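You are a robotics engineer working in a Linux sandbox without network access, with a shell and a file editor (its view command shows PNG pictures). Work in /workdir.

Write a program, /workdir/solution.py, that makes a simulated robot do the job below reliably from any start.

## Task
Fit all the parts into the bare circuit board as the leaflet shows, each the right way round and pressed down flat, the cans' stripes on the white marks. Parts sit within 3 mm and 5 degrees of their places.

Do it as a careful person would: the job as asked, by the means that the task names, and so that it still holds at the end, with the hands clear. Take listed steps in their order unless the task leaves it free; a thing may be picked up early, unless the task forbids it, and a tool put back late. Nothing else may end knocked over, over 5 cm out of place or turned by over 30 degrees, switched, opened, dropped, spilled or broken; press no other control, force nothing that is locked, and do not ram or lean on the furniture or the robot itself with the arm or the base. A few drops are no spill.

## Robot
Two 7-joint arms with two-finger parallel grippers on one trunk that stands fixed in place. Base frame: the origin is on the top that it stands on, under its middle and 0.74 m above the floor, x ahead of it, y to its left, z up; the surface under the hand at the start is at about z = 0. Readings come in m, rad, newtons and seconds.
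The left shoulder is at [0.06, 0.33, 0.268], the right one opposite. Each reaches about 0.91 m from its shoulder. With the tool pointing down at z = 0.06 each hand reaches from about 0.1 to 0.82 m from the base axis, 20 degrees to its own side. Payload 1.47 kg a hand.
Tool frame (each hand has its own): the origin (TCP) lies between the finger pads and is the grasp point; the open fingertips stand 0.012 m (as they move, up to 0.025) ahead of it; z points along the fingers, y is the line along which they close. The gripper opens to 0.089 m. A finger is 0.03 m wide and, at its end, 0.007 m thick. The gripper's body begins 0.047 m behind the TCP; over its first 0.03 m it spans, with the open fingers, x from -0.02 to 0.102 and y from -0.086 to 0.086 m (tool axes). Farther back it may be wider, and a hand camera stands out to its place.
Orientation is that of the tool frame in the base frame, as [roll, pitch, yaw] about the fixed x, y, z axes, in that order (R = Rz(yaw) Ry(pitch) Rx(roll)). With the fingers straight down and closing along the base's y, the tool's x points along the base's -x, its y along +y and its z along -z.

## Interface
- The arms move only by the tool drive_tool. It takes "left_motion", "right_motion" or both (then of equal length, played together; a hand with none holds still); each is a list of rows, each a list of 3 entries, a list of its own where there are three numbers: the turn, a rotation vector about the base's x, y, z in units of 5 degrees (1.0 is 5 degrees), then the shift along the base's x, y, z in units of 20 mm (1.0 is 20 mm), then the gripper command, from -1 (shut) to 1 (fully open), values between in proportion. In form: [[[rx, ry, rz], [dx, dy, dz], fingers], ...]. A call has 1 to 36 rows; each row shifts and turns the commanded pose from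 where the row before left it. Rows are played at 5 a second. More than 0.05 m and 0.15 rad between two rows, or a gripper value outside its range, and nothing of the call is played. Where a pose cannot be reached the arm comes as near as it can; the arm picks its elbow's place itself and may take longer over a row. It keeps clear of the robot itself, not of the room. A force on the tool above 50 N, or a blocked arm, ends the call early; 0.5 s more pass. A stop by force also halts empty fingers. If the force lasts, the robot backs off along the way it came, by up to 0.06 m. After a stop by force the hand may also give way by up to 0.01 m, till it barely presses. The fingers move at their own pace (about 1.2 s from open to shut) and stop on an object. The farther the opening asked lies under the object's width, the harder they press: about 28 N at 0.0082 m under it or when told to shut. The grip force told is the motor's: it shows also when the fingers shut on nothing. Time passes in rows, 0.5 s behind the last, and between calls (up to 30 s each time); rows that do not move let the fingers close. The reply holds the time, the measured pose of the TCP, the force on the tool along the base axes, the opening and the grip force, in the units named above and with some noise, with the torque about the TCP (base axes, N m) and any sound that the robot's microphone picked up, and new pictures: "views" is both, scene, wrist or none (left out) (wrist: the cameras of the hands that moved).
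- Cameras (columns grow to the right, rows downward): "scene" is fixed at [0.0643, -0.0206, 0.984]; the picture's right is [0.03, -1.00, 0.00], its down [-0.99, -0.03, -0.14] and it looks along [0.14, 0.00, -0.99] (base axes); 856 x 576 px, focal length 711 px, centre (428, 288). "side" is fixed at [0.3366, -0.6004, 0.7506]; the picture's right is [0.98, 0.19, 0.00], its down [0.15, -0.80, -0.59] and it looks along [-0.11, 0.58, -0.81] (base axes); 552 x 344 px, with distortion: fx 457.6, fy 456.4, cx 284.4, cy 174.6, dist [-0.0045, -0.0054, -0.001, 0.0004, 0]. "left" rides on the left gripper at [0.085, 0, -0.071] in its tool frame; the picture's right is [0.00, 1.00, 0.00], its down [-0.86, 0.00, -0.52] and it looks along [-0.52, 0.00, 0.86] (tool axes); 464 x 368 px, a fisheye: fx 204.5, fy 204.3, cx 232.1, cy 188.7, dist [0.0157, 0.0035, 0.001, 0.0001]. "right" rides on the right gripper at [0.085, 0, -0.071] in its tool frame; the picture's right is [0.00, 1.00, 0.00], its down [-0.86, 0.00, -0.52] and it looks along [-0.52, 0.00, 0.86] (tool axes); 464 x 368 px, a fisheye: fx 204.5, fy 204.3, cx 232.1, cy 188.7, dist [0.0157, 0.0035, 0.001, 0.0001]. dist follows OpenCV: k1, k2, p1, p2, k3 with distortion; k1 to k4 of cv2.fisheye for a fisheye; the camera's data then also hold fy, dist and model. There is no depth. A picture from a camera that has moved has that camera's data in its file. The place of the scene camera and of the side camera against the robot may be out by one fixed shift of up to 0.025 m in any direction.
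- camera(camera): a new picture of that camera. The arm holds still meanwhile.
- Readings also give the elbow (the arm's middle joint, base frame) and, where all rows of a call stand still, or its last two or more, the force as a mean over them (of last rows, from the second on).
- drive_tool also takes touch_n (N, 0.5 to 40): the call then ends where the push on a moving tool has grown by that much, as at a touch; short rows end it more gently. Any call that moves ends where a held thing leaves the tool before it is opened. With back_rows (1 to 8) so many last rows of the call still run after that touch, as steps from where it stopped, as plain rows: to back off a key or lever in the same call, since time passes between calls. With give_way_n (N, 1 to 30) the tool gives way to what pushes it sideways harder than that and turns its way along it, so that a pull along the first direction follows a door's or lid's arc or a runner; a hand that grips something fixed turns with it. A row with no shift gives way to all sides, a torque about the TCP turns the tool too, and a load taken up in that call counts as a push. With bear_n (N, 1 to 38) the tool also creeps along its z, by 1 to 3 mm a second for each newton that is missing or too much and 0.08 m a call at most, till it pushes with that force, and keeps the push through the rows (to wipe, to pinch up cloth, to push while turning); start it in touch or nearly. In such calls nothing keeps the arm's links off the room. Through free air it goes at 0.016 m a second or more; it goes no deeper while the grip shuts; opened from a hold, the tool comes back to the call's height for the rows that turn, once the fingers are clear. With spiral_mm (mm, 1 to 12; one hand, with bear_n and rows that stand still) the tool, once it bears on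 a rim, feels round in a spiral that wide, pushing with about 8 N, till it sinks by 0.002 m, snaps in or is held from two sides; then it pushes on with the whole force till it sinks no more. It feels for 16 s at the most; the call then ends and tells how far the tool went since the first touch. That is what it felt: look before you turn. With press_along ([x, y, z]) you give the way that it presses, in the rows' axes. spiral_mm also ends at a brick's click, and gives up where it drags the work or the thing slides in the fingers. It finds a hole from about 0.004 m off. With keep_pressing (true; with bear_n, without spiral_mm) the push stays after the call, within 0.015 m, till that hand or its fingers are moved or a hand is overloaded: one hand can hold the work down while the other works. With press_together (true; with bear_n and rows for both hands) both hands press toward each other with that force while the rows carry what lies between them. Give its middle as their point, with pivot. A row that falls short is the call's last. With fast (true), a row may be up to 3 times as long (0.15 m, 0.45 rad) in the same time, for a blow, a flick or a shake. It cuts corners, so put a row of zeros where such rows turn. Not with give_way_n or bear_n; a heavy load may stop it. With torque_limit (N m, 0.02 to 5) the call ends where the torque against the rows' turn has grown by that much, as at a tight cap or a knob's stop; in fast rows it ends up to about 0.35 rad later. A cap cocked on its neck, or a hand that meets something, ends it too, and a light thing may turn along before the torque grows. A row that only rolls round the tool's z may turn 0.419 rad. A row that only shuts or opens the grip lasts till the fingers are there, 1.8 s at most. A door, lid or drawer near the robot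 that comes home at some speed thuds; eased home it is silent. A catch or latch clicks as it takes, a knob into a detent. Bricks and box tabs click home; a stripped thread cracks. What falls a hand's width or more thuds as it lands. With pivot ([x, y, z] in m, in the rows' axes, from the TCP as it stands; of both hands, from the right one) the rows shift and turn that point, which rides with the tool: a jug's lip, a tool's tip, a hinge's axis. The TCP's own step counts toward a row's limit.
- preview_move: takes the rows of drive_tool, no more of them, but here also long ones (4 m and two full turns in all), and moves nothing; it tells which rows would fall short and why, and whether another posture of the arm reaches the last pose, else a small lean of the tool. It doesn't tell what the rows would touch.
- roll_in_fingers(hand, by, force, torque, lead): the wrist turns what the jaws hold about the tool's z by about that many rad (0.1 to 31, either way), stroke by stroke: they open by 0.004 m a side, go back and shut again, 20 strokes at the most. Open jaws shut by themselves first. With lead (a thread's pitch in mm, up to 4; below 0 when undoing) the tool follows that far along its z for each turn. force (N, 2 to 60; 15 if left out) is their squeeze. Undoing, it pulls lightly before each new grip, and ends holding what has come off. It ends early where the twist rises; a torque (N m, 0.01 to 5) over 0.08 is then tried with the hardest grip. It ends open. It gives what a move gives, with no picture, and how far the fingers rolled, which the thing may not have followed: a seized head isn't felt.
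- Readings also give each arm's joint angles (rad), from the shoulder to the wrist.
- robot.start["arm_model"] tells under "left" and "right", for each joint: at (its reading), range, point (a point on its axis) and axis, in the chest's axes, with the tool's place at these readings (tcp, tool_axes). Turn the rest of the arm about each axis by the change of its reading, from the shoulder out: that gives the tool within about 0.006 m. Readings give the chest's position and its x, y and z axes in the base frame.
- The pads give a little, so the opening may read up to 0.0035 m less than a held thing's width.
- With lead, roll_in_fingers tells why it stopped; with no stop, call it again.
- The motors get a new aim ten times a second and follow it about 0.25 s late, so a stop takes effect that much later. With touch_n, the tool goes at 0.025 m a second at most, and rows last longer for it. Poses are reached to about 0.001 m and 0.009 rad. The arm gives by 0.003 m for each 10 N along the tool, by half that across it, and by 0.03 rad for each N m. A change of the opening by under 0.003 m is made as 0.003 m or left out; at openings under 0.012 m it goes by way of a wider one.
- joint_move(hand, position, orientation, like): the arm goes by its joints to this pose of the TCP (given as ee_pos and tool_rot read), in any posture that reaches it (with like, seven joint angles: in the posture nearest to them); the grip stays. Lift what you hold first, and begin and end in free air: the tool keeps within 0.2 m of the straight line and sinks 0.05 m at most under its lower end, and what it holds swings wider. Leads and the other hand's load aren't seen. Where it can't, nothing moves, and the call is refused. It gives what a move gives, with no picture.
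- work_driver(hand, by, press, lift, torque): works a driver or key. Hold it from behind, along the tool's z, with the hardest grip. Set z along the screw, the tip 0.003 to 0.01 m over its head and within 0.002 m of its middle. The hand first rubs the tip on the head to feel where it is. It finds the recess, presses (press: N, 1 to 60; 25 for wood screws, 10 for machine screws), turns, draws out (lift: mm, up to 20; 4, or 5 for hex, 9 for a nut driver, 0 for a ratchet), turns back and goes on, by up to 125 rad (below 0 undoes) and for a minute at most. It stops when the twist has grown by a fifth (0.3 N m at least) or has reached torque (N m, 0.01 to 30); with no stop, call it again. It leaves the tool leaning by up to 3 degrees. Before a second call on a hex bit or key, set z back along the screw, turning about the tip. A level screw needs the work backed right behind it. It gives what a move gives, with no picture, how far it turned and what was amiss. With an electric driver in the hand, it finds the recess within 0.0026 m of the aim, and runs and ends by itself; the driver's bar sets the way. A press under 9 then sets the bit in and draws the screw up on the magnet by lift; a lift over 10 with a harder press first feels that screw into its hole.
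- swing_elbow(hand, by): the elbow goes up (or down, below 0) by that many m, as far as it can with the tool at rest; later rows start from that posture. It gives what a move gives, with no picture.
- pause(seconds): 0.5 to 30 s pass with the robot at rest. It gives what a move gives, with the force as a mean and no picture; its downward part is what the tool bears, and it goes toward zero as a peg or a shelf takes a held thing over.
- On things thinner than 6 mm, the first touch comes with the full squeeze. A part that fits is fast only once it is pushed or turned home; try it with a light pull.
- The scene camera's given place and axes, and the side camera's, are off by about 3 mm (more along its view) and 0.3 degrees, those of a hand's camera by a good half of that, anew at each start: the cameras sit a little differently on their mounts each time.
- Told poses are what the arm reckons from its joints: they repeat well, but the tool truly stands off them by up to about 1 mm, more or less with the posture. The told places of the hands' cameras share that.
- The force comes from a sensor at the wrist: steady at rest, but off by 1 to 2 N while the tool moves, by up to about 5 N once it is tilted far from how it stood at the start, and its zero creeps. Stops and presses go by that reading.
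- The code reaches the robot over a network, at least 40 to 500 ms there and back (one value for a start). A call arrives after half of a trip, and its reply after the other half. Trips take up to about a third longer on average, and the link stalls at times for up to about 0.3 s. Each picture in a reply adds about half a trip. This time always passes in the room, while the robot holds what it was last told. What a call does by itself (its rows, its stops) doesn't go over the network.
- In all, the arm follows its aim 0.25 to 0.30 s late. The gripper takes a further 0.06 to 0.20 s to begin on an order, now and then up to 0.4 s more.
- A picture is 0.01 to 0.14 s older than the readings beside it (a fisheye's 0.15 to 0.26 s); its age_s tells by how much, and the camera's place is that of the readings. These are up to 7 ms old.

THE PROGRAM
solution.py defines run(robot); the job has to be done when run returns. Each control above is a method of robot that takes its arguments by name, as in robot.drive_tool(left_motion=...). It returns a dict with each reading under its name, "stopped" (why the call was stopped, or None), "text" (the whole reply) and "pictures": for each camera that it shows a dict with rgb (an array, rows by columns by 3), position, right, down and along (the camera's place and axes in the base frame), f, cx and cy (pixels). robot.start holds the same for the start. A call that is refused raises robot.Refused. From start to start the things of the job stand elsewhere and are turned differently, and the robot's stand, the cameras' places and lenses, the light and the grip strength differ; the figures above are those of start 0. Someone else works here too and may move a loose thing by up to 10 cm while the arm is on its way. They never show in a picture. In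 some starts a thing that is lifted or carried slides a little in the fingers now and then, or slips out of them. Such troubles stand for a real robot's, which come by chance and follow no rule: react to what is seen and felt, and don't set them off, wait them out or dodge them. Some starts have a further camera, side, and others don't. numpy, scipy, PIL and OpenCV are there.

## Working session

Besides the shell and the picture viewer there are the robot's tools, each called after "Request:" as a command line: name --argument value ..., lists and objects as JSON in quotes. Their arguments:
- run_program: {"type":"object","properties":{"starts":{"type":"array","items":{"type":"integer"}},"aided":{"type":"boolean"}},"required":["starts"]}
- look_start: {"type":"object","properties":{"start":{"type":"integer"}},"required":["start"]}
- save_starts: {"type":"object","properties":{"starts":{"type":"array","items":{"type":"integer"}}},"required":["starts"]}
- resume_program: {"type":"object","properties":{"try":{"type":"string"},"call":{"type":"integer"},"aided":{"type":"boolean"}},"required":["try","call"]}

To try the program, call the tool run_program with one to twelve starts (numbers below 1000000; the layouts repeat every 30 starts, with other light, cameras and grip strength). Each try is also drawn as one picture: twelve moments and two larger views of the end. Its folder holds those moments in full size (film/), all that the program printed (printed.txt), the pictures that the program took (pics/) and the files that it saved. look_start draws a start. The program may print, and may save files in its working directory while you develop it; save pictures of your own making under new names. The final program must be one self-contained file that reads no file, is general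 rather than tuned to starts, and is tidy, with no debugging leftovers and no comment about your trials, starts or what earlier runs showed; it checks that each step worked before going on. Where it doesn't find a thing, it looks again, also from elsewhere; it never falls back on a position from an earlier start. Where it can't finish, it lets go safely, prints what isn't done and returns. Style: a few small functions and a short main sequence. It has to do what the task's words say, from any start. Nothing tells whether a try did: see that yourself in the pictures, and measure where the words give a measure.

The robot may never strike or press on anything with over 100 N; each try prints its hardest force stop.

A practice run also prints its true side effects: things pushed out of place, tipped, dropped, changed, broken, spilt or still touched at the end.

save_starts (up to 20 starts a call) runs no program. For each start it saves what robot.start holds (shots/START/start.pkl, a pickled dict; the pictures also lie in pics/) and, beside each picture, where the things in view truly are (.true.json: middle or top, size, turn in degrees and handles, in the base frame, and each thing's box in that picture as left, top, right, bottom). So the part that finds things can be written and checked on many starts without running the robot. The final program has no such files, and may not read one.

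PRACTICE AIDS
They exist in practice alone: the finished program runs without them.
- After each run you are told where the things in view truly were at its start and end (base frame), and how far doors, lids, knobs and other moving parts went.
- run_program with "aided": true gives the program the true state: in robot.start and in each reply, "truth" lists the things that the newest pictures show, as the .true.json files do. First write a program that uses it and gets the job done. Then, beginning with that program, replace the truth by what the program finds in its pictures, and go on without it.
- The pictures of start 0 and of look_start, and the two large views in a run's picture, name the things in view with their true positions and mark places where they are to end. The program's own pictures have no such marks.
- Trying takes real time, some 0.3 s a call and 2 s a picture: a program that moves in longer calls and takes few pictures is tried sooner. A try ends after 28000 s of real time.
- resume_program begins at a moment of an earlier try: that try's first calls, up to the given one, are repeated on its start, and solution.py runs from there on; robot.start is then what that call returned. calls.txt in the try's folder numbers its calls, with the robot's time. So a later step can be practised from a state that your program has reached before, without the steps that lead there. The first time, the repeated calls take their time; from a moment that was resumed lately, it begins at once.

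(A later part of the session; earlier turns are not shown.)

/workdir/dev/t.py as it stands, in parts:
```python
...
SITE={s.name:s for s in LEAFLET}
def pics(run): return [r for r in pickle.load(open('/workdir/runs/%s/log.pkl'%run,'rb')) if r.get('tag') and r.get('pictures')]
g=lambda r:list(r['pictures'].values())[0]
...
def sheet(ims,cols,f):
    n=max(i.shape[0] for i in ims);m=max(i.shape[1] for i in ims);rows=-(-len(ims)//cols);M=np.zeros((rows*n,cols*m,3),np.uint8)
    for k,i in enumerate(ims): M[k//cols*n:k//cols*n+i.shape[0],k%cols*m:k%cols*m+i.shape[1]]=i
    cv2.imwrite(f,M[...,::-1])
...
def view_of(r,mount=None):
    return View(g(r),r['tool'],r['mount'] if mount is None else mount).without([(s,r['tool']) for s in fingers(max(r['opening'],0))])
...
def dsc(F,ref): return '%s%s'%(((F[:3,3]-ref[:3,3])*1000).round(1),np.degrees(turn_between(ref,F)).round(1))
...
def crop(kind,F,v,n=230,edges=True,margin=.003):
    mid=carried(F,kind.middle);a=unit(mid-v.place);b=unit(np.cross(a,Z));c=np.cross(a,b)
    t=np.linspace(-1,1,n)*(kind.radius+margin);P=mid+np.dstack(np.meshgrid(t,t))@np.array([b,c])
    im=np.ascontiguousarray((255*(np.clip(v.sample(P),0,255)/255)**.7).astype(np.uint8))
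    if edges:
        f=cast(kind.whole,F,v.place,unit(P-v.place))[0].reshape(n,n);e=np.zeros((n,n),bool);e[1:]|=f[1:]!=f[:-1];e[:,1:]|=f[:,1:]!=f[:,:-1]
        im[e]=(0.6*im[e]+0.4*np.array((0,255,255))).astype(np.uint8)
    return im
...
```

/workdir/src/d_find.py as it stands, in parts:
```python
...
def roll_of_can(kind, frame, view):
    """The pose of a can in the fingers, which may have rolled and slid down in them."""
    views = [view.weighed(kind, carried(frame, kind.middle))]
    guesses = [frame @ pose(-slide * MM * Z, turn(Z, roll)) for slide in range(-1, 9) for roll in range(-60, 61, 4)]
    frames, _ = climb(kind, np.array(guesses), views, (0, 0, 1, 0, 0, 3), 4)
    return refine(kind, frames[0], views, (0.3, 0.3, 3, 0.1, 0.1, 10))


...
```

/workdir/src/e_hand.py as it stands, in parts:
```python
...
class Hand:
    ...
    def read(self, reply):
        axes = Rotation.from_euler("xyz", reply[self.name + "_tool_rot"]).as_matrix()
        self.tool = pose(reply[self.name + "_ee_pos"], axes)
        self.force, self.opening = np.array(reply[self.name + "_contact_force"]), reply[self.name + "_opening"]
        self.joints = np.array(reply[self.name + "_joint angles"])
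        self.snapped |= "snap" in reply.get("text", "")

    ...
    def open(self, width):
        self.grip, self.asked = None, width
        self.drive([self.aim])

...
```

```bash
cd /workdir && cut -c1-200 runs/045_start46/trace.txt | head -150
```

```text
[   0] ===== survey call 0
[  28] cal right [245.5 -27.2  20.6][-0.2  0.1 -0. ] [ 81.3   1.7 -67.1]
[  83] cal left [245.3 -28.5  20. ][ 0.2 -0.   0. ] [ 83.2  -1.  -72.5]
[ 105] ===== K1 call 78
[ 105] choose left [(0.14, 'l', 256, 19, '*'), (0.15, 'l', 76, 19), (0.22, 'l', 166, 15)] 0.14
[ 125] confirm [ 199.1 -220.5   14. ][0. 0. 0.] -> [ 198.6 -221.8   14. ][ 0. -0.  0.]
[ 134] closed 19.0 18.8 [-0.3  0.   0.3] [ 0.4 -0.3  0.1] 
[ 144]  press 6  [ 0.2 -0.4  5.9][-0.1 -0.1  0.1] 11.1/0 8.9/0 7.6/2 6.4/6 5.9/9
[ 146]   caught [-0.1  0.7  0.3] [-1.7 -9.3 -8.9]
[ 150]  press 21  [-0.  -0.6  3.3][-0.1  0.   0.2] 5.8/9 5.1/14 5.0/16 3.9/19 3.3/23
[ 151]  press 39 SNAP [-0.2 -0.3  0.6][-0.3  0.  -0.3] 0.6/20
[ 155] ===== BZ call 109
[ 169] choose right [(0.01, 'r', 164, 12, '*'), (0.1, 'l', 140, 12), (0.16, 'r', 344, 12)] 0.01
[ 176] confirm [198.6 164.5  14. ][0. 0. 0.] -> [201.1 163.3  14.6][-0.  0. -0.]
[ 185] closed 12.0 12.0 [-0.1  0.  -0.1] [-3.1 -0.6  0.6] 
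[ 196]  press 6  [0.1 0.5 6.1][0.3 0.  0.2] 11.7/0 9.2/0 6.8/0 6.1/3 6.1/10
[ 198]   free [0.5 6.  0.1] [-0.3 -0.4 -3.1]
[ 204]  press 6  [0.2 0.3 5.8][-0.1 -0.   0. ] 10.6/-0 8.0/0 6.0/0 5.9/5 5.8/12
[ 206]   free [0.9 5.1 0.2] [ 0.2 -1.3 -4.2]
[ 211]  press 6  [ 0.6 -0.6  5.6][ 0.3 -0.   0.2] 10.4/0 8.2/0 5.6/0 5.6/7
[ 213]   free [ 0.5  5.4 -0.1] [-0.1 -0.9 -2.7]
[ 219]  press 6  [-0.8  0.9  5.6][0.2 0.  0.2] 10.1/0 7.9/0 6.0/0 5.9/5 5.6/11
[ 222]   free [1.2 5.3 0.1] [ 0.2 -1.7 -3.8]
[ 228]  press 6  [-0.5  0.1  5.4][ 0.  -0.2  0.2] 9.7/0 7.4/0 5.6/0 5.4/4 5.4/11
[ 230]   free [1.3 5.1 0.3] [ 0.1 -1.3 -4.5]
[ 236]  press 6  [-0.5 -0.5  5.4][0.2 0.3 0.2] 9.7/-0 7.5/-0 5.5/1 5.4/5 5.4/13
[ 238]   free [0.9 4.8 0.3] [-0.  -1.1 -2.8]
[ 243]  press 6  [1.6 0.8 5.1][0.  0.4 0. ] 9.2/0 7.1/-0 5.3/1 5.1/8
[ 245]   free [ 0.6  5.4 -0.1] [ 1.  -0.6 -2.6]
[ 251]  press 6  [1.4 0.3 5.2][ 0.  -0.3 -0.1] 9.3/0 7.1/0 5.2/0 5.2/11
[ 253]   free [0.4 5.  0.1] [ 0.4 -0.5 -0.2]
[ 259]  press 6  [0.6 2.7 5.3][ 0.3 -0.3  0. ] 9.7/0 7.2/0 5.0/0 5.3/5 5.3/11
[ 261]   free [1.5 4.5 0.3] [ 0.4 -1.8 -4.7]
[ 267]  press 6  [-0.9 -0.2  4.9][ 0.2 -0.3  0. ] 9.6/0 7.4/0 5.0/0 5.0/5 4.9/9
[ 269]   free [1.3 4.6 0. ] [-0.1 -1.8 -4.7]
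[ 275]  press 6  [1.1 2.1 4.8][ 0.3 -0.3  0. ] 9.0/0 6.9/0 5.0/0 4.8/5 4.8/11
[ 277]   free [1.1 4.6 0.4] [ 0.3 -1.9 -4.7]
[ 282]  press 6  [-0.  -0.9  4.6][ 0.  -0.1  0. ] 8.9/-0 6.7/0 5.0/1 4.6/6
[ 285]   caught [ 0.1  0.6 -0.1] [ -1.2 -10.1  -6.7]
[ 286]  press 15  [-0.1 -0.7  4.7][ 0.2 -0.3  0. ] 4.7/8 4.7/15
[ 293]  press 6  [0.5 0.6 4.5][  0.2   0.1 -11.8] 9.3/-0 6.8/-0 4.8/0 4.5/4 4.5/12
[ 295]   free [0.6 4.6 0.1] [ 0.2 -1.4 -4.3]
[ 301]  press 6  [-0.1  0.6  4.5][ 0.1  0.3 12. ] 8.8/0 6.4/0 4.5/0 4.5/5 4.5/10
[ 304]   free [0.7 5.4 0.1] [ 0.4 -1.2 -4.5]
[ 310]  press 6  [0.4 0.9 4.3][  0.1  -0.3 -12. ] 8.4/0 6.0/-0 4.1/0 4.3/3 4.3/8
[ 312]   free [1.2 4.4 0.4] [-0.8 -2.1 -6.8]
[ 318]  press 6  [0.2 0.9 4.1][  0.3  -0.1 -24. ] 8.5/0 6.2/0 4.1/0 4.1/6 4.1/11
[ 321]   free [1.2 4.2 0.2] [ 0.2 -1.3 -4.3]
[ 328]  press 6  [0.1 0.3 3.8][ 0.1  0.2 23.8] 7.8/-0 5.7/0 3.8/0 3.8/5 3.8/13
[ 330]   free [ 0.4  5.6 -0. ] [ 0.7 -1.  -3. ]
[ 337]  press 6  [0.3 0.4 3.6][  0.2  -0.  -12.1] 8.1/0 5.5/-0 3.8/-0 3.6/4 3.6/9
[ 339]   free [1.4 5.5 0.2] [ 0.5 -1.5 -4.4]
[ 346]  press 6  [0.6 0.  3.4][ 0.1  0.3 12.1] 7.7/-0 5.6/0 3.4/-0 3.4/5 3.4/12
[ 348]   free [0.2 5.6 0.2] [ 0.4 -2.  -5. ]
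[ 354]  press 6  [0.4 0.8 3.2][  0.   -0.1 -24.1] 7.3/-0 5.4/0 3.2/0 3.2/5 3.2/11
[ 357]   free [0.8 4.8 0.1] [-0.  -1.7 -4.7]
[ 362]  press 6  [-1.4 -0.4  3.3][  0.2   0.3 -24. ] 7.0/0 5.3/-0 3.3/1 3.3/6
[ 364]   caught [0.3 0.9 0.1] [ -2.  -10.8  -4.8]
[ 366]  press 17  [-1.1 -0.3  3.1][ -0.   -0.3 -24. ] 3.1/8 3.1/16
[ 371]  press 6  [-0.7 -0.7  3.2][ -0.1   0.1 -11.9] 7.1/-0 5.0/-0 3.2/1 3.2/8
[ 374]   caught [0.2 0.9 0.1] [  0.2 -10.5  -4.4]
[ 376]  press 19  [-0.6 -0.7  3.1][  0.1  -0.1 -12.1] 3.1/8 3.1/14 3.1/20
[ 382]  press 6  [ 0.6 -0.7  3. ][ 0.   0.1 12.1] 7.0/0 4.9/-0 3.1/2 3.0/6
[ 384]   free [0.1 5.3 0.2] [ 0.  -1.6 -5.1]
[ 390]  press 6  [-0.1  0.5  2.8][ 0.3 -0.3 11.7] 7.1/-0 5.1/0 2.7/0 2.7/5 2.8/11
[ 392]   free [0.4 4.9 0.4] [ 0.1 -1.6 -4.9]
[ 398]  press 6  [0.1 0.3 2.3][ 0.1  0.3 23.8] 6.8/0 4.8/-0 2.5/1 2.3/8
[ 400]   free [-0.2  4.5 -0.2] [ 0.4 -1.2 -3.4]
[ 406]  press 6  [-0.2 -1.1  3. ][ 0.3  0.2 -0.1] 6.3/0 4.1/0 3.7/4 3.0/6
[ 408]   caught [0.3 1.3 0.6] [-0.6 -9.5 -7.2]
[ 411]  press 21  [ 0.9 -1.   2.4][ 0.3 -0.1 -0.1] 2.5/9 2.5/15 2.4/18 2.4/23
[ 413]  press 39  [ 0.7 -0.5 -1.5][ 0.  -0.1 -0.1] 0.0/24 -1.5/25
[ 415]   caught [ 0.5  0.9 -0. ] [ -4.  -12.3 -16.1]
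[ 428]  press 39 SNAP top 9.2/-0 7.1/-0 5.0/0 3.8/3 2.2/6 1.2/7 -0.9/7
[ 429] ===== C1 call 378
[ 429] choose right [(0.0, 'r', 68, 16, '*'), (0.01, 'l', 40, 16), (0.03, 'r', 68, 16)] 0.0
[ 437] confirm [260.4 165.   14. ][0. 0. 0.] -> [260.5 165.8  14.6][-0. -0. -0.]
[ 446] closed 16.0 16.0 [ 0.3  0.  -1. ] [ 0.2 -2.7  1. ] 
[ 451] roll [0.1 0.3 0.4][ -0.   -0.  -23.4] [('black can ca', -90.0, 0, [285.0, 24.0, 59.0])]
[ 460]  press 6  [ 0.2 -0.5  6.3][-0.  -0.2  0.1] 11.6/0 9.1/0 7.2/0 6.3/3 6.3/9
[ 462]   caught [-0.1  0.6 -0. ] [ 1.3 -9.4 -7.1]
[ 465]  press 15  [ 0.3 -0.4  6.3][ 0.2 -0.2 -0.1] 6.3/9 6.3/13 6.3/17
[ 470]  press 6  [ 0.3 -0.6  6.2][-0.1 -0.2 -0.2] 11.4/0 8.3/0 6.3/1 6.2/5
[ 472]   caught [-0.2  1.1 -0. ] [ 0.2 -8.2 -4.9]
[ 475]  press 17  [ 0.2 -0.4  6.2][ 0.1 -0.2 -0.1] 6.2/7 6.2/14 6.2/18
[ 481]  press 6  [-0.3 -0.2  6.2][-0.3  0.  -0.2] 10.6/0 8.5/0 6.5/0 6.2/8
[ 483]   caught [-0.1  0.6  0.2] [ 0.5 -9.4 -6. ]
[ 486]  press 19  [-0.3 -0.2  6.1][ 0.2 -0.2  0. ] 6.1/8 6.1/11 6.1/15 6.1/22
[ 492]  press 6  [ 0.1 -0.8  6.2][-0.5 -0.1 -8. ] 10.7/0 8.0/0 6.2/1 6.2/9
[ 494]   caught [-0.3  0.6 -0.1] [ 0.7 -9.5 -6.3]
[ 498]  press 21  [-0.  -0.9  6.2][-0.1 -0.1 -7.8] 6.2/8 6.2/11 6.2/15 6.2/22
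[ 503]  press 6  [0.4 0.1 6.2][-0.1 -0.1  8.1] 10.4/0 8.3/0 6.4/1 6.2/6
[ 505]   caught [-0.2  0.8 -0. ] [ 0.6 -6.4 -5. ]
[ 510]  press 23  [0.5 0.1 6.4][ 0.1 -0.2  8. ] 6.4/7 6.4/14 6.4/18 6.4/22 6.4/27
[ 516]  press 6  [ 0.3 -0.1  6.1][-0.5 -0.1  0.1] 10.8/-0 9.0/-0 6.4/0 6.1/5
[ 518]   caught [-0.   0.5 -0.1] [ 0.4 -8.6 -4.8]
[ 522]  press 23  [ 0.2 -0.2  6.1][ 0.2 -0.3  0. ] 6.2/6 6.2/13 6.2/17 6.2/20 6.1/23
[ 528]  press 6  [-0.7 -0.7  6.2][-0.5  0.1 -8.1] 11.2/0 8.9/0 6.5/0 6.2/7
[ 530]   caught [ 0.1  0.4 -0. ] [ 1.  -8.2 -5.9]
[ 534]  press 23  [-0.6 -0.7  6.2][-0.1 -0.1 -8.1] 6.2/7 6.2/11 6.2/15 6.2/21 6.2/24
[ 541]  press 6  [-0.2  0.   6.2][ 0.  -0.   7.9] 11.5/0 8.8/0 7.0/1 6.2/4 6.2/9
[ 543]   caught [-0.1  0.5 -0. ] [-0.6 -6.6 -6.3]
[ 547]  press 23  [-0.3  0.3  6. ][ 0.1 -0.1  8. ] 6.2/9 6.2/16 5.9/18 6.0/23
[ 552]  press 6  [-0.2 -0.2  6.2][-0.6 -0.1 -0.1] 10.8/0 8.8/0 6.2/1 6.2/6
[ 554]   caught [-0.   0.3  0.2] [ 0.1 -8.1 -4.6]
[ 558]  press 23  [-0.2 -0.2  6.1][ 0.1 -0.2  0. ] 6.2/7 6.2/11 6.2/18 6.1/21 6.1/25
[ 564]  press 6  [ 0.2 -0.3  6.3][-0.4  0.  -8. ] 10.9/0 8.9/-0 6.4/0 6.3/5
[ 566]   caught [ 0.2  0.9 -0.1] [ 0.8 -9.6 -6. ]
[ 571]  press 23  [ 0.1 -0.3  6.1][ 0.1 -0.3 -8.2] 6.3/7 6.3/14 6.2/17 6.2/21 6.1/27
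[ 577]  press 6  [ 0.1 -0.6  6.1][-0.2 -0.   7.6] 10.5/-0 8.4/0 6.1/0 6.1/6
[ 579]   caught [-0.4  2.2 -0. ] [-0.3 -5.  -3.4]
[ 583]  press 23  [-0.   1.1  5.8][ 0.1 -0.2  7.9] 5.9/6 5.9/14 5.9/17 5.9/22 5.8/27
[ 590]  press 6  [-0.2 -0.1  6. ][-0.   0.1  0.1] 10.1/0 7.8/-0 5.8/0 5.8/5 6.0/12
[ 592]   free [-0.2  3.8  0.1] [-0.1 -3.8 -4.9]
[ 597]  press 6  [0.6 0.7 5.7][-0.1 -0.   0. ] 9.9/0 7.6/0 5.7/0 5.7/8
[ 599]   caught [-0.2  0.8  0.1] [ 1.2 -8.3 -5.6]
[ 604]  press 23  [0.8 0.9 5.6][ 0.3 -0.  -0.1] 5.7/8 5.7/14 5.7/18 5.7/21 5.6/25
[ 609]  press 6  [-0.3  0.5  5.7][-0.3  0.3 -7.9] 9.9/0 7.6/0 5.7/0 5.7/6
[ 611]   free [-1.   4.9 -0. ] [-0.2 -2.5 -4.5]
[ 617]  press 6  [-0.1  0.8  5.6][-0.2  0.2  7.7] 9.9/0 7.7/0 5.6/2 5.6/6
[ 619]   caught [-0.7  1.3 -0.2] [ 0.5 -6.9 -4.6]
[ 623]  press 23  [-0.3  2.1  5.7][ 0.1 -0.2  8. ] 5.8/10 5.8/14 5.8/18 5.7/22 5.7/28
[ 629]  press 6  [ 0.7 -0.8  5.6][-0.3  0.1 -8.2] 9.5/0 7.7/0 5.6/1 5.6/6
[ 631]   free [-0.4  3.9  0.2] [ 0.  -2.7 -3.7]
[ 636]  press 6  [-0.9 -0.1  5.3][-0.2 -0.  -8.2] 9.2/0 7.1/0 5.3/2 5.3/8
[ 639]   free [-0.   3.2 -0.3] [-0.1 -2.7 -3.5]
[ 645]  press 6  [0.4 0.8 5.4][-0.   0.1 -8.2] 10.3/0 7.7/0 5.4/0 5.4/5 5.4/10
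[ 647]   free [-0.7  3.7  0. ] [ 0.5 -2.8 -3.4]
[ 653]  press 6  [-0.1 -1.1  5.3][-0.1 -0.1 -8.2] 9.8/0 7.7/0 5.6/0 5.3/5 5.3/11
[ 655]   free [-0.4  3.7  0. ] [-0.8 -3.6 -6.5]
[ 660]  press 6  [ 0.8 -0.5  5.4][-0.3  0.1 -0.1] 10.0/0 7.7/0 5.6/0 5.4/6
[ 662]   free [0.2 3.7 0.3] [-0.3 -2.3 -2.8]
[ 669]  press 6  [-0.5  0.8  5.2][ 0.  -0.  -0.1] 9.7/0 7.2/0 5.2/1 5.2/6 5.2/11
[ 671]   free [-0.2  2.7 -0.1] [ 0.2 -3.7 -6. ]
[ 677]  press 6  [-0.4  0.6  5.3][ 0.1 -0.1  7.9] 9.6/0 7.5/0 5.3/0 5.3/5 5.3/11
[ 679]   free [-0.5  3.9  0.1] [-0.2 -3.4 -5.4]
[ 686]  press 6  [1.3 0.1 5.4][ 0.1 -0.1 -8.2] 9.4/0 7.0/0 5.4/1 5.4/6 5.4/11
[ 688]   caught [-0.1  0.8  0.1] [-0.1 -7.7 -7.5]
[ 691]  press 23  [1.6 0.1 5.2][-0.2 -0.5 -8.4] 5.3/9 5.3/14 5.3/19 5.2/23
[ 697]  press 6  [-0.8 -0.7  5. ][-0.6 -0.1  0. ] 10.2/0 7.9/-0 5.2/0 5.0/6
[ 699]   free [ 0.1  4.1 -0.1] [-0.2 -2.2 -3.5]
[ 705]  press 6  [ 0.8 -0.4  5.1][-0.2  0.3  8.2] 10.0/0 7.5/0 5.1/0 5.1/5 5.1/10
[ 707]   free [0.1 3.7 0. ] [ 0.8 -3.1 -5.4]
[ 713]  press 6  [1.6 1.2 5. ][-0.3  0.1 -0.4] 10.3/0 7.9/0 5.4/-0 5.0/4 5.0/8
[ 716]   caught [-0.2  0.6 -0.1] [ 1.7 -7.9 -7.1]
[ 719]  press 23  [1.4 1.1 5.3][ 0.1 -0.1 -0.2] 5.3/9 5.3/16 5.3/20 5.3/24
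[ 726]  press 6  [-0.8 -0.5  5.1][-0.2  0.1  7.8] 10.4/0 7.5/0 5.2/0 5.1/5 5.1/9
[ 728]   free [0.2 3.9 0.2] [ 0.  -3.2 -5.3]
[ 734]  press 6  [0.9 1.8 4.8][-0.3  0.   8.1] 9.9/0 7.2/0 5.0/0 4.8/4 4.8/9
[ 736]   caught [ 0.2  0.8 -0. ] [ 0.6 -7.7 -6.2]
```

```bash
cd /workdir; grep -n -e 'roll' -e confirm -e '=====' runs/045_start46/trace.txt | cut -c1-200; cat dev/t.py; cat src/b_view.py; cat src/d_find.py
```

```text
1:[   0] ===== survey call 0
4:[ 105] ===== K1 call 78
6:[ 125] confirm [ 199.1 -220.5   14. ][0. 0. 0.] -> [ 198.6 -221.8   14. ][ 0. -0.  0.]
12:[ 155] ===== BZ call 109
14:[ 176] confirm [198.6 164.5  14. ][0. 0. 0.] -> [201.1 163.3  14.6][-0.  0. -0.]
75:[ 429] ===== C1 call 378
77:[ 437] confirm [260.4 165.   14. ][0. 0. 0.] -> [260.5 165.8  14.6][-0. -0. -0.]
79:[ 451] roll [0.1 0.3 0.4][ -0.   -0.  -23.4] [('black can ca', -90.0, 0, [285.0, 24.0, 59.0])]
181:[ 856] ===== C2 call 823
190:[ 886] confirm [321.9 226.5  14. ][0. 0. 0.] -> [322.7 227.8  14.6][-0. -0. -0.]
192:[ 901] roll [0.1 0.4 0.3][ -0.1  -0.1 -22.6] [('black can ca', -90.0, 1, [260.0, 25.0, 60.0])]
288:[1261] ===== C3 call 1231
299:[1291] confirm [322.8 288.8  14. ][0. 0. 0.] -> [322.5 289.7  14.6][-0. -0. -0.]
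301:[1306] roll [-0.   0.2  1. ][ -0.1  -0.  -23.4] [('black can ca', -90.0, 1, [238.0, 25.0, 60.0])]
import pickle,sys,glob,time
for f in sorted(glob.glob('/workdir/src/[a-y]_*.py')): exec(compile(open(f).read(),f,'exec'))
np.set_printoptions(precision=2,suppress=True,linewidth=200)
SRC=dict(K1=(.198,-.223),BZ=(.198,.163),T2=(.198,.225),J1=(.198,.287),C5=(.198,-.285),C6=(.198,-.347),F1=(.26,.225),F2=(.26,.287),C1=(.26,.163),C2=(.322,.225),C3=(.322,.287),U1=(.26,-.223),Q1=(.322,-.232),Q2=(.322,-.338),C4=(.26,-.347),L1=(.26,-.291),T1=(.322,.16))
SITE={s.name:s for s in LEAFLET}
def pics(run): return [r for r in pickle.load(open('/workdir/runs/%s/log.pkl'%run,'rb')) if r.get('tag') and r.get('pictures')]
g=lambda r:list(r['pictures'].values())[0]
def tool(r,arm): return pose(r[arm+'_ee_pos'],Rotation.from_euler('xyz',r[arm+'_tool_rot']).as_matrix())
def sheet(ims,cols,f):
    n=max(i.shape[0] for i in ims);m=max(i.shape[1] for i in ims);rows=-(-len(ims)//cols);M=np.zeros((rows*n,cols*m,3),np.uint8)
    for k,i in enumerate(ims): M[k//cols*n:k//cols*n+i.shape[0],k%cols*m:k%cols*m+i.shape[1]]=i
    cv2.imwrite(f,M[...,::-1])
def overlay(kind,frame,view,n=300,others=(),margin=0.004,text=None,gamma=0.75):
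    mid=carried(frame,kind.middle);ahead=unit(mid-view.place);a=unit(np.cross(ahead,view.axes[:,1]));b=np.cross(ahead,a)
    t=np.linspace(-1,1,n)*(kind.radius+margin);P=mid+np.dstack(np.meshgrid(t,t))@np.array([a,b])
    im=(255*(np.clip(view.sample(P),0,255)/255)**gamma).astype(np.uint8);rays=unit(P-view.place)
    for sol,fr,col in [(kind.whole,frame,(0,255,255))]+[(s,f,(255,0,255)) for s,f in others]:
        f=cast(sol,fr,view.place,rays)[0].reshape(n,n);e=np.zeros((n,n),bool);e[1:]|=f[1:]!=f[:-1];e[:,1:]|=f[:,1:]!=f[:,:-1]
        im[e]=(0.45*im[e]+0.55*np.array(col)).astype(np.uint8)
    if text: im=np.ascontiguousarray(im);cv2.putText(im,text,(3,14),0,0.45,(255,255,0),1)
    return im
import os
CAL=pickle.load(open('/workdir/dev/cal.pkl','rb')) if os.path.exists('/workdir/dev/cal.pkl') else {}
def home(k): return pose([*SRC[k],MAT_TOP],turn(Z,-90))
def wire(view,things,scale=2,gamma=0.7):
    im=np.ascontiguousarray(cv2.resize((255*(view.rgb/255)**gamma).astype(np.uint8),None,fx=scale,fy=scale,interpolation=cv2.INTER_CUBIC))
    for s,F in things:
        C=s.corners;on=np.abs(C@s.normals.T-s.offsets)<2e-5
        for i in range(len(C)):
            for j in range(i):
                if (on[i]&on[j]).sum()>=2:
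                    p=view.pixels(carried(F,np.linspace(C[i],C[j],12)));cv2.polylines(im,[((p+.5)*scale*16-8).astype(np.int32)],False,(255,255,0),1,cv2.LINE_AA,4)
    return im
def evid(kind,frame,view,n=110):
    mid=carried(frame,kind.middle);view=view.weighed(kind,mid);ahead=unit(mid-view.place);a=unit(np.cross(ahead,view.axes[:,1]));b=np.cross(ahead,a)
    t=np.linspace(-1,1,n)*(kind.radius+.004);P=mid+np.dstack(np.meshgrid(t,t))@np.array([a,b])
    im=np.clip(view.sample(P),0,255).astype(np.uint8);f=cast(kind.body,frame,view.place,unit(P-view.place))[0].reshape(n,n)
    mats=np.array([kind.materials.index(s.material) for s in kind.body]);r,c=view.cells(P)
    E=np.where(f>=0,view.evidence[mats[f//6],r,c],view.evidence[mats].max(0)[r,c])*view.open[r,c]
    e=np.repeat(np.clip((E+2)*64,0,255).astype(np.uint8)[...,None],3,2)
    m=np.zeros((n,n),bool);m[1:]|=f[1:]//6!=f[:-1]//6;m[:,1:]|=f[:,1:]//6!=f[:,:-1]//6;e[m]=(255,0,0)
    return np.vstack([im[::-1,::-1],e[::-1,::-1]])
NOM=pose([.085,0,-.071],Rotation.from_matrix(np.array([[0,1,0],[-.856,0,-.517],[-.517,0,.856]]).T).as_matrix())
def view_of(r,mount=None):
    return View(g(r),r['tool'],r['mount'] if mount is None else mount).without([(s,r['tool']) for s in fingers(max(r['opening'],0))])
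def recal(run):
    L=pics(run);out={}
    for arm in('left','right'):
        V=[view_of(r,NOM) for r in L if r['arm']==arm and r['tag'][1]=='calibrate']
        out[arm]=fit_board(V,pose([.245,-.03,.0196],turn(Z,-90)),NOM,(6*MM,3*MM,1*MM),1)
    for r in L: r['board'],r['mount']=out[r['arm']][:2]
    return L,out
def dsc(F,ref): return '%s%s'%(((F[:3,3]-ref[:3,3])*1000).round(1),np.degrees(turn_between(ref,F)).round(1))
TRUE_BOARD=pose([.245,-.03,.02],turn(Z,-90))
def crop(kind,F,v,n=230,edges=True,margin=.003):
    mid=carried(F,kind.middle);a=unit(mid-v.place);b=unit(np.cross(a,Z));c=np.cross(a,b)
    t=np.linspace(-1,1,n)*(kind.radius+margin);P=mid+np.dstack(np.meshgrid(t,t))@np.array([b,c])
    im=np.ascontiguousarray((255*(np.clip(v.sample(P),0,255)/255)**.7).astype(np.uint8))
    if edges:
        f=cast(kind.whole,F,v.place,unit(P-v.place))[0].reshape(n,n);e=np.zeros((n,n),bool);e[1:]|=f[1:]!=f[:-1];e[:,1:]|=f[:,1:]!=f[:,:-1]
        im[e]=(0.6*im[e]+0.4*np.array((0,255,255))).astype(np.uint8)
    return im
def cropat(p,v,r=0.022,n=220):
    a=unit(p-v.place);b=unit(np.cross(a,Z));c=np.cross(a,b)
    t=np.linspace(-1,1,n)*r;P=p+np.dstack(np.meshgrid(t,t))@np.array([b,c])
    return np.ascontiguousarray((255*(np.clip(v.sample(P),0,255)/255)**.7).astype(np.uint8))
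def grouped(run): return [(k,list(v)) for k,v in itertools.groupby(pics(run),key=lambda r:r['tag'])]
class FakeRobot:
    def __init__(s): s.start=pickle.load(open('/workdir/shots/6/start.pkl','rb'))
def bench_of(r):
    b=Bench(FakeRobot())
    for h in b.hands: h.board=r['board']
    b.mats=[(box(None,*(s/MM),(-14,0)),f) for s,f in r['mats']];b.loose={SITE[k]:f for k,f in r['loose'].items()};b.seated=[SITE[k] for k in r['seated']]
    return b
TRUTH_NAME=dict(K='relay',B='buzzer',J='terminal',F='fuse',U='card',Q='sink',L='inductor',T2='small trans',T1='large',C1='black can',C2='black can',C3='black can',C4='brown',C5='film',C6='film')
def truth_of(r,name):
    key=TRUTH_NAME.get(name) or TRUTH_NAME[name[0]]
    c=[t for t in r['truth'] or [] if key in t['name']]
    return min(c,key=lambda t:np.linalg.norm(t['centre'][:2]-r['tool'][:2,3])) if c else None


# ---------------------------------------------------------------- pictures

def blur(image, sigma):
    return cv2.GaussianBlur(image.astype(np.float32), (0, 0), sigma)


def colour_bins(rgb):
    return (np.log1p(np.clip(rgb, 0, 255) / 12) * 15.4).astype(int) @ [48 * 48, 48, 1]


def colour_density(colours):
    counts = np.bincount(colour_bins(colours).ravel(), minlength=48 ** 3).reshape(48, 48, 48)
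    return gaussian_filter((counts / counts.sum()).astype(np.float32), 1.0).ravel()


def material_density(material, ground):
    """The colours that a material takes on in light and shade, with gloss, and blurred into its ground."""
    lit = np.geomspace(0.3, 1.5, 24)[:, None] * MATERIALS[material]
    cast_on = [lit * tint for tint in (1, (1.05, 1, 0.95), (0.95, 1, 1.05), (ground / ground.mean()) ** 0.6)]
    return colour_density(np.array([(colours + gloss) * (1 - mix) + mix * ground
                                    for colours in cast_on for gloss in (-4, 5) for mix in (0, 0.02, 0.1, 0.2)]))


def told_pose(picture):
    axes = Rotation.from_matrix(np.column_stack([picture["right"], picture["down"], picture["along"]]))
    return pose(picture["position"], axes.as_matrix())


class View:
    """A picture of a fisheye hand camera, taken with the tool at a pose; mount is the camera's pose on the tool."""

    def __init__(self, picture, tool, mount):
        self.rgb, self.dist = picture["rgb"].astype(np.float32), np.r_[1, picture["dist"]][::-1]
        self.focus, self.centre = np.array([picture["f"], picture["fy"]]), np.array([picture["cx"], picture["cy"]])
        self.tool = tool
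        self.remount(mount)
        self.open = np.zeros(self.rgb.shape[:2], np.uint8)
        above_gripper = self.open[1:int(0.85 * len(self.open))]
        cv2.circle(above_gripper, self.centre.astype(int), int(0.47 * self.rgb.shape[1]), 1, -1)

    def remount(self, mount):
        frame = self.tool @ mount
        self.place, self.axes = frame[:3, 3], frame[:3, :3]
        return self

    def pixels(self, points):
        local = (points - self.place) @ self.axes
        aside = np.hypot(local[..., :1], local[..., 1:2]) + 1e-12
        angle = np.arctan2(aside, local[..., 2:])
        return self.centre + self.focus * local[..., :2] * angle * np.polyval(self.dist, angle ** 2) / aside

    def cells(self, points):
        columns, rows = np.moveaxis(self.pixels(points).round().astype(int), -1, 0)
        return rows.clip(0, self.open.shape[0] - 1), columns.clip(0, self.open.shape[1] - 1)

    def sample(self, points):
        """The colours seen at a grid of points."""
        return cv2.remap(self.rgb, self.pixels(points).astype(np.float32), None, cv2.INTER_CUBIC)

    def covers(self, points):
        return self.open[self.cells(points)] > 0

    def without(self, things):
        """This view with known things, each a convex solid and its pose, masked out."""
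        view = copy.copy(self)
        view.open = self.open.copy()
        for solid, frame in things:
            outline = cv2.convexHull(self.pixels(carried(frame, solid.corners)).round().astype(np.int32))
            cv2.fillConvexPoly(view.open, outline, 0)
        return view

    def past(self, ground, spot):
        """This view with the ground masked out where an edge of it stands between the camera and a spot."""
        view = self.without([])
        points = facing_grid(spot, unit(spot - self.place), 45 * MM, 0.3 * MM)[0].reshape(-1, 3)
        for solid, frame in ground:
            spot_out, eye_out = carried(inverse(frame), [spot, self.place]) @ solid.normals.T - solid.offsets
            if eye_out[spot_out.argmax()] < 0:
                view.open[self.cells(points[cast([solid], frame, self.place, points - self.place)[0] >= 0])] = 0
        return view

    def against(self, kind, ground):
        """This view with its evidence: per material of a part and pixel, how much likelier the colour is on it
        than on the ground that some pixels show. A last layer is empty."""
        ground = np.vstack([self.rgb[ground][self.open[ground] > 0][::3], [90, 90, 90]])
        own = [material_density(material, np.median(ground, 0) + 1) for material in kind.materials]
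        rival = colour_density(np.multiply.outer([1, 0.8, 0.6], ground)) + 0.05 * sum(own) + 1e-4
        bins, view = colour_bins(self.rgb), copy.copy(self)
        layers = [np.log(np.minimum(0.15 + (density + 5e-5) / rival, 7))[bins] * self.open for density in own]
        view.evidence = np.array(layers + [0 * layers[0]])
        return view

    def weighed(self, kind, spot):
        """This view with its evidence for a part at a spot, against the ground around it."""
        inner = 1.3 * self.focus[0] * kind.radius / np.linalg.norm(spot - self.place)
        away = np.hypot(*(np.indices(self.open.shape).T - self.pixels(spot)[::-1]).T)
        return self.against(kind, (away > inner) & (away < inner + 30))


def agreement(kind, frames, views):
    """For each pose of a part: how well the views show its materials there, in about square millimetres."""
    points, materials, area = kind.looks
    axes, places = frames[:, :3, :3], frames[:, :3, 3]
    total = 0
    for view in views:
        eyes = np.einsum("nji,nj->ni", axes, view.place - places) - kind.middle
        sight = (eyes @ SIGHTS.T).argmax(1)
        rows, columns = view.cells(points[sight] @ axes.transpose(0, 2, 1) + places[:, None])
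        total += view.evidence[materials[sight], rows, columns].sum(1)
    return total * area / len(views)


def drawing(kind, frame, view, points):
    """The picture at a grid of points, the same with each face of a part evenly shaded, the faces, and their depths."""
    seen, shown = view.sample(points), view.covers(points)
    rays = unit(points - view.place)
    face, depth = (layer.reshape(shown.shape) for layer in cast(kind.body, frame, view.place, rays))
    drawn = np.zeros_like(seen)
    for number in np.unique(face):
        mask = (face == number) & shown
        shade = blur(seen * mask[..., None], 4) / (blur(mask, 4)[..., None] + 1e-6)
        drawn += blur(face == number, 1.5)[..., None] * shade
    return seen, drawn, face, depth


def likeness(kind, frames, views):
    """For some poses of a part at one spot: how clearly its colours show within its blurred rim, and how well
    they show all over, less what a drawing of it leaves unexplained."""
    middle = carried(frames[0], kind.middle)
    materials = np.array([kind.materials.index(solid.material) for solid in kind.body] + [-1])
    totals = np.zeros((len(frames), 4))
    for view in views:
        points, _ = facing_grid(middle, unit(middle - view.place), kind.radius + 6 * MM, 0.5 * MM)
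        shown, cells = view.covers(points), view.cells(points)
        for number, frame in enumerate(frames):
            seen, drawn, face, _ = drawing(kind, frame, view, points)
            colours, core = view.evidence[(materials[face // 6], *cells)], shown & (blur(face >= 0, 2) > 0.85)
            errors = np.log1p(((seen - drawn) ** 2).mean(-1) / 40)[shown].sum()
            totals[number] += colours[core].sum(), core.sum(), colours.sum() - 2 * errors, (face >= 0).sum()
    colours, cores, scores, areas = totals.T
    return colours / (cores + 100), scores / areas.mean()


def pin_marks(kind, frame, views, floor):
    """How well the views show thin lines where a part's pins would be seen above a floor; negative if they don't."""
    total = 0
    for view, pin in itertools.product(views, kind.pins):
        line = carried(frame, pin - np.outer(np.linspace(0.25, 0.9, 5) * PIN, Z))
        rays = line - view.place
        shown = (cast(kind.body, frame, view.place, rays)[1] > 1) & view.covers(line) & (line[:, 2] > floor)
        if shown.any():
            across = unit(np.cross(frame[:3, 2], rays[0]))
            flank = round(2.5 + abs(across @ frame[:3, 0]) * kind.pin_width / MM)
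            offsets = np.outer(np.arange(-flank - 2, flank + 3) * 0.5 * MM, across)
            profile = view.sample(line[shown, None] + offsets).mean(0)
            middle = profile[flank:-flank]
            ridge = ((middle - profile[:5]) * (middle - profile[-5:])).mean(-1).max()
            total += shown.mean() * (np.log1p(max(ridge, 0) / 20) - 0.7)
    return total / len(views) / len(kind.pins)


def edge_equations(kind, frame, view):
    """Normal equations for the step of a part's pose that lays its drawn edges on the picture's."""
    step, middle = 0.35 * MM, carried(frame, kind.middle)
    ahead = unit(middle - view.place)
    points, axes = facing_grid(middle, ahead, kind.radius + 3 * MM, step)
    seen, drawn, face, depth = drawing(kind, frame, view, points)
    depth = cv2.erode(np.minimum(depth, 9), np.ones((5, 5)))
    edges = blur(cv2.Laplacian(face.astype(np.float32), -1) != 0, 1) > 0.05
    use = edges & (depth < 9) & (blur(view.covers(points), 1.5) > 0.98)
    slope = np.stack(np.gradient(drawn, step, axis=(1, 0)), -1)[use] @ axes
    ray, error = unit(points[use] - view.place)[:, None], (drawn - seen)[use]
    slope -= (slope * ray).sum(-1, keepdims=True) / (ray @ ahead)[..., None] * ahead
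    arm = view.place + ray * depth[use][:, None, None] - middle
    weight = 1 / np.sqrt(150 + (error ** 2).mean(-1, keepdims=True)) / 5
    rows = (np.concatenate([slope, np.cross(arm, slope)], -1) * weight[..., None]).reshape(-1, 6)
    return rows.T @ rows, rows.T @ (error * weight).ravel()


def in_units(spread):
    """A pose's doubt, given along (mm) and about (degrees) the base axes, in metres and radians."""
    return np.array(spread) * np.repeat([MM, np.radians(1)], 3)


def refine(kind, frame, views, spread):
    """A part's pose fitted to its edges in the views."""
    prior, total = np.diag(in_units(spread) ** -2), np.zeros(6)
    for _ in range(14):
        matrices, sides = zip(*(edge_equations(kind, frame, view) for view in views))
        step = 1.3 * np.linalg.solve(sum(matrices) + prior, sum(sides) - prior @ total)
        frame, total = nudged(frame, step, carried(frame, kind.middle)), total + step
        if np.linalg.norm(step[:3]) + np.linalg.norm(step[3:]) * kind.radius < 0.03 * MM:
            break
    return frame


def climb(kind, frames, views, spread, keep):
    """The most agreeing of some poses, each bettered by ever smaller random steps; best first, with their scores."""
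    random = np.random.default_rng(0)
    frames = frames[np.argsort(-agreement(kind, frames, views))[:keep]]
    for scale in np.geomspace(1, 0.15, 10):
        steps = scale * in_units(spread) * random.normal(size=(len(frames), 24, 6))
        steps[:, 0] = 0
        axes = Rotation.from_rotvec(steps[..., 3:].reshape(-1, 3)).as_matrix().reshape(-1, 24, 3, 3)
        trials = np.repeat(frames[:, None], 24, 1)
        trials[..., :3, :3] = axes @ trials[..., :3, :3]
        trials[..., :3, 3] += steps[..., :3] + (frames[:, None] - trials)[..., :3, :3] @ kind.middle
        scores = agreement(kind, trials.reshape(-1, 4, 4), views).reshape(-1, 24)
        frames = trials[np.arange(len(frames)), scores.argmax(1)]
    order = np.argsort(-scores.max(1))
    return frames[order], scores.max(1)[order]


# ---------------------------------------------------------------- finding parts

def views_of(kind, spot, views):
    """The nearest views that show a spot, weighed for a part there."""
    away = {view: np.linalg.norm(view.place - spot) for view in views if view.covers(spot)}
    near = [view for view in sorted(away, key=away.get)[:4] if away[view] < 1.35 * min(away.values())]
    return [view.weighed(kind, spot) for view in near]


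def likely_spots(kind, views, points, allowed, count):
    """The allowed points of a grid around which the views show most of a kind's materials."""
    total, weights = 0, 1e-9
    for view in views:
        cells = view.cells(points)
        weight = view.open[cells] / np.linalg.norm(points - view.place, axis=-1) ** 4
        evidence = view.against(kind, view.cells(points[allowed])).evidence.max(0)[cells]
        total, weights = total + weight * evidence, weights + weight
    size = kind.radius / np.linalg.norm(points[0, 1] - points[0, 0])
    total = blur(total / weights * allowed, 0.4 * size)
    tops = (total == cv2.dilate(total, np.ones((int(size) * 2 + 1,) * 2))) & (total > 0.1)
    return points[tops][np.argsort(-total[tops])[:count]]


def placings(kind, directions, middle, reach):
    """A part in some directions, with its middle at or near a point."""
    ticks = (-reach, 0, reach)
    return np.array([pose(middle + [x, y, 0] - axes @ kind.middle, axes)
                     for axes in directions for x in ticks for y in ticks])


def all_round(directions):
    return [turn(Z, yaw) @ axes for yaw in range(0, 360, 15) for axes in directions]


def showing(kind, score):
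    """A score as a share of what a part gets that shows clearly."""
    _, materials, area = kind.looks
    return score / (1.9 * area * (materials >= 0).sum(1).mean())


def stand_at(kind, spot, views, board):
    """A part that stands in a mat near a spot: its best pose that faces as the board does and its best of all,
    and how well each shows."""
    middle = np.r_[spot[:2], board[2, 3] - BOARD_TOP + MAT_TOP + kind.middle[2]]
    square = turn(Z, np.degrees(np.arctan2(board[1, 0], board[0, 0])))
    guesses = placings(kind, all_round([square]), middle, 0.25 * kind.radius)
    climbs = [climb(kind, guesses[:9], views, (2, 2, 0, 0, 0, 0), 3),
              climb(kind, guesses, views, (2, 2, 0, 0, 0, 8), 6)]
    return [frames[0] for frames, _ in climbs], np.array([showing(kind, scores[0]) for _, scores in climbs])


def find_standing(kind, views, mats, board):
    """The rough pose of a part that stands in a mat; None if none shows."""
    points = level_grid(HUB * [1, 1, 0] + (MAT_TOP + 0.7 * kind.size[2]) * Z, 0.54, 3 * MM)
    on_mat = gaps(points * [1, 1, 0] + MAT_TOP * Z, mats) < 5 * MM
    best, found = 0.03, None
    for spot in likely_spots(kind, views, points, on_mat, 4):
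        near = views_of(kind, spot, views)
        if near:
            frames, scores = stand_at(kind, spot, near, board)
            if scores.max() > best:
                best, found = scores.max(), frames[int(scores[1] > scores[0] + 0.15)]
    return found


def confirm_standing(kind, seen, view, board):
    """The exact pose of a part that was seen in a mat, from a close view; None if it isn't there.
    It is taken to face as the board does unless the view shows that it doesn't."""
    middle = carried(seen, kind.middle)
    views, ahead = [view.weighed(kind, middle)], unit((middle - view.place) * [1, 1, 0])
    (square, free), _ = stand_at(kind, middle, views, board)
    stride, spare = 2.5 * MM * ahead, max(round(kind.radius / (9 * MM)), 1)  # one view leaves the distance in doubt
    first, last = sorted([0, round((seen - square)[:3, 3] @ stride / (stride @ stride))])
    frames = [refine(kind, free, views, (2, 2, 0.01, 0.01, 0.01, 10))]
    frames += [refine(kind, pose(step * stride) @ square, views, (2, 2, 0.01, 0.01, 0.01, 0.01))
               for step in range(first - spare, last + spare + 1)]
    colours, scores = likeness(kind, frames, views)
    scores[0] -= 0.2
    best = scores.argmax()
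    return frames[best] if colours[best] > 0.1 else None


def roll_of_can(kind, frame, view):
    """The pose of a can in the fingers, which may have rolled and slid down in them."""
    views = [view.weighed(kind, carried(frame, kind.middle))]
    guesses = [frame @ pose(-slide * MM * Z, turn(Z, roll)) for slide in range(-1, 9) for roll in range(-60, 61, 4)]
    frames, _ = climb(kind, np.array(guesses), views, (0, 0, 1, 0, 0, 3), 4)
    return refine(kind, frames[0], views, (0.3, 0.3, 3, 0.1, 0.1, 10))


def ground_under(points, ground):
    """The height of the ground under some points."""
    tops = [carried(frame, solid.corners)[:, 2].max() for solid, frame in ground]
    return np.max([top * (gaps(points * [1, 1, 0] + (top - 2 * MM) * Z, [thing]) < 0)
                   for top, thing in zip(tops, ground)], axis=0)


def lie_at(kind, middle, views, keep):
    """Poses of a part that lies in any way about a point, the most agreeing first, and their scores."""
    ups = [up for up, _ in kind.rests]
    ups += [up for up in (X, -X, Y, -Y, -Z) if (np.array(ups) @ up).max() < 0.9]  # it may lean on something
    guesses = placings(kind, all_round([righting(up).as_matrix() for up in ups]), middle, 0.25 * kind.radius)
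    best = agreement(kind, guesses, views).reshape(-1, 9).argmax(1)
    return climb(kind, guesses[best + 9 * np.arange(len(best))], views, (2, 2, 2, 6, 6, 8), keep)


def find_lying(kind, views, ground, board):
    """The places in front of the robot where a part seems to lie, the likeliest first."""
    points = level_grid(HUB * [1, 1, 0], 0.54, 3 * MM)
    off_robot = np.min([np.linalg.norm(points[..., :2] - foot, axis=-1) for foot in FEET], axis=0) > 0.075
    in_reach = off_robot & (np.abs(points[..., 0] - HUB[0]) < 0.22)
    on_board = (np.abs(carried(inverse(board), points)[..., :2]) < np.array(BOARD_SIZE) / 2).all(-1)
    height = ground_under(points, ground)
    surface = np.digitize(height, [MAT_TOP / 2, (MAT_TOP + BOARD_TOP) / 2]) + on_board  # bench, mat, holder or board
    points[..., 2], found = height + kind.size.min() / 2, []
    for number in np.unique(surface):
        for spot in likely_spots(kind, views, points, in_reach & (surface == number), 3):
            near = views_of(kind, spot, views)
            if near:
                frames, scores = lie_at(kind, spot, near, 8)
                found.append((showing(kind, scores[0]), *carried(frames[0], kind.middle)))
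    return [np.array(middle) for score, *middle in sorted(found, reverse=True) if score > 0.15]


def middle_of(kind, spot, views):
    """The point near a spot at which the views agree in showing a kind's materials."""
    points = np.array([level_grid(spot + rise * MM * Z, 25 * MM, 2.5 * MM) for rise in range(-10, 40, 2)])
    sigma = 0.4 * views[0].focus[0] * kind.radius / np.linalg.norm(views[0].place - spot)
    total = sum(blur(view.evidence[:-1].max(0) + 1.5 * view.open, sigma)[view.cells(points)] for view in views)
    return points.reshape(-1, 3)[total.argmax()]


def settled(kind, frame, ground):
    """A part's pose laid flat on the ground, in the nearest of its rests."""
    middle = carried(frame, kind.middle)
    height = middle[2] - ground_under(middle, ground)
    up, rest = max(kind.rests, key=lambda rest: rest[0] @ frame[2, :3] - abs(rest[1] - height))
    return nudged(frame, np.r_[0, 0, rest - height, righting(frame[:3, :3] @ up).as_rotvec()], middle)


def best_pose(kind, frames, bonus, views, floor):
    """The likeliest of some poses of a lying part, by its look, its pins and a bonus for each, and how well its
    colours show there. Only its pins tell how a buzzer has rolled."""
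    pins = functools.partial(pin_marks, kind, views=views, floor=floor)
    rolls = [pose(axes=turn(Z, angle)) for angle in range(0, 180, 6 if kind is BUZZER else 180)]
    frames = [max((frame @ roll for roll in rolls), key=pins) for frame in frames]
    colours, scores = likeness(kind, frames, views)
    best = np.argmax(scores + bonus + [0.3 * np.tanh(2 * pins(frame)) for frame in frames])
    return frames[best], colours[best]


def confirm_lying(kind, spot, views, ground):
    """The exact pose of a part that lies near a spot, from close views, and how well its colours show there.
    It is taken to lie flat unless the views show that it doesn't."""
    views, floor = [view.past(ground, spot).weighed(kind, spot) for view in views], ground_under(spot, ground)
    telling, distinct = np.s_[:3, 2:3] if kind is BUZZER else np.s_[:3, :3], []
    for frame in lie_at(kind, middle_of(kind, spot, views), views, 200 if kind is BUZZER else 60)[0]:
        if len(distinct) < 10 and all((frame * other)[telling].sum(0).min() < 0.87 for other in distinct):
            distinct.append(frame)
    frames = [refine(kind, frame, views, (3, 3, 3, 10, 10, 10)) for frame in distinct]
    frames += [refine(kind, settled(kind, frame, ground), views, (3, 3, 0.3, 0.01, 0.01, 10)) for frame in frames]
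    frame, _ = best_pose(kind, frames, np.repeat([0, 0.1], len(distinct)), views, floor)
    twins = [refine(kind, frame @ twin, views, (1, 1, 0.5, 0.01, 0.01, 3)) for twin in kind.twins]
    return best_pose(kind, twins, 0, views, floor)


def confirm_held(kind, frame, ahead, views):
    """The exact pose of a part in the other hand, which points ahead; the part may have slid, and a can rolled."""
    views = [view.weighed(kind, carried(frame, kind.middle)) for view in views]
    guesses = [pose(slide * MM * ahead) @ frame @ pose(axes=turn(Z, roll))
               for slide in range(-2, 12, 2) for roll in range(0, 360, 8 if kind in STRIPED else 360)]
    frames, _ = climb(kind, np.array(guesses), views, (1, 1, 1, 1.5, 1.5, 1.5), 6)
    return refine(kind, frames[0], views, (2, 2, 2, 4, 4, 4))
```

```bash
cd /workdir && export OMP_NUM_THREADS=1 OPENBLAS_NUM_THREADS=1 && cat > dev/r46.py <<'E'
exec(open('/workdir/dev/t.py').read())
L=pics('045_start46')
print([(i,r['tag'],r['arm']) for i,r in enumerate(L) if r['tag'][0]!='survey'])
ims=[]
for r in L:
    if r['tag'][1]=='check_roll':
        v=view_of(r);k=SITE[r['tag'][0]].kind;F=r['tool']@r['grip'][0]
        G=roll_of_can(k,F,v)
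        print(dsc(G,F))
        ims+= [crop(k,F,v,400,False,.006),crop(k,F,v,400,True,.006),crop(k,G,v,400,True,.006)]
sheet(ims[:6],3,'v/a.png')
R=[r for r in L if r['arm']=='right']
sheet([g(R[0])['rgb'],g(R[3])['rgb'],g([r for r in R if r['tag'][1]=='check_roll'][0])['rgb'],g([r for r in L if r['arm']=='left'][0])['rgb']],2,'v/b.png')
print({k:v for k,v in g(R[0]).items() if k!='rgb'})
E
python3 dev/r46.py
```

```text
[(22, ('K1', 'take_standing'), 'left'), (23, ('BZ', 'take_standing'), 'right'), (24, ('C1', 'take_standing'), 'right'), (25, ('C1', 'check_roll'), 'right'), (26, ('C2', 'take_standing'), 'right'), (27, ('C2', 'check_roll'), 'right'), (28, ('C3', 'take_standing'), 'right'), (29, ('C3', 'check_roll'), 'right')]
[0.1 0.3 0.4][ -0.   -0.  -23.4]
[0.1 0.4 0.3][ -0.1  -0.1 -22.6]
[-0.   0.2  1. ][ -0.1  -0.  -23.4]
{'position': array([0.21, 0.  , 0.22]), 'right': array([-0.,  1.,  0.]), 'down': array([ 0.86, -0.  ,  0.52]), 'along': array([ 0.52,  0.  , -0.86]), 'f': 204.5, 'cx': 232.1, 'cy': 188.7, 'fy': 204.3, 'dist': array([0.02, 0.  , 0.  , 0.  ]), 'model': 'fisheye', 'age_s': 0.208}
```

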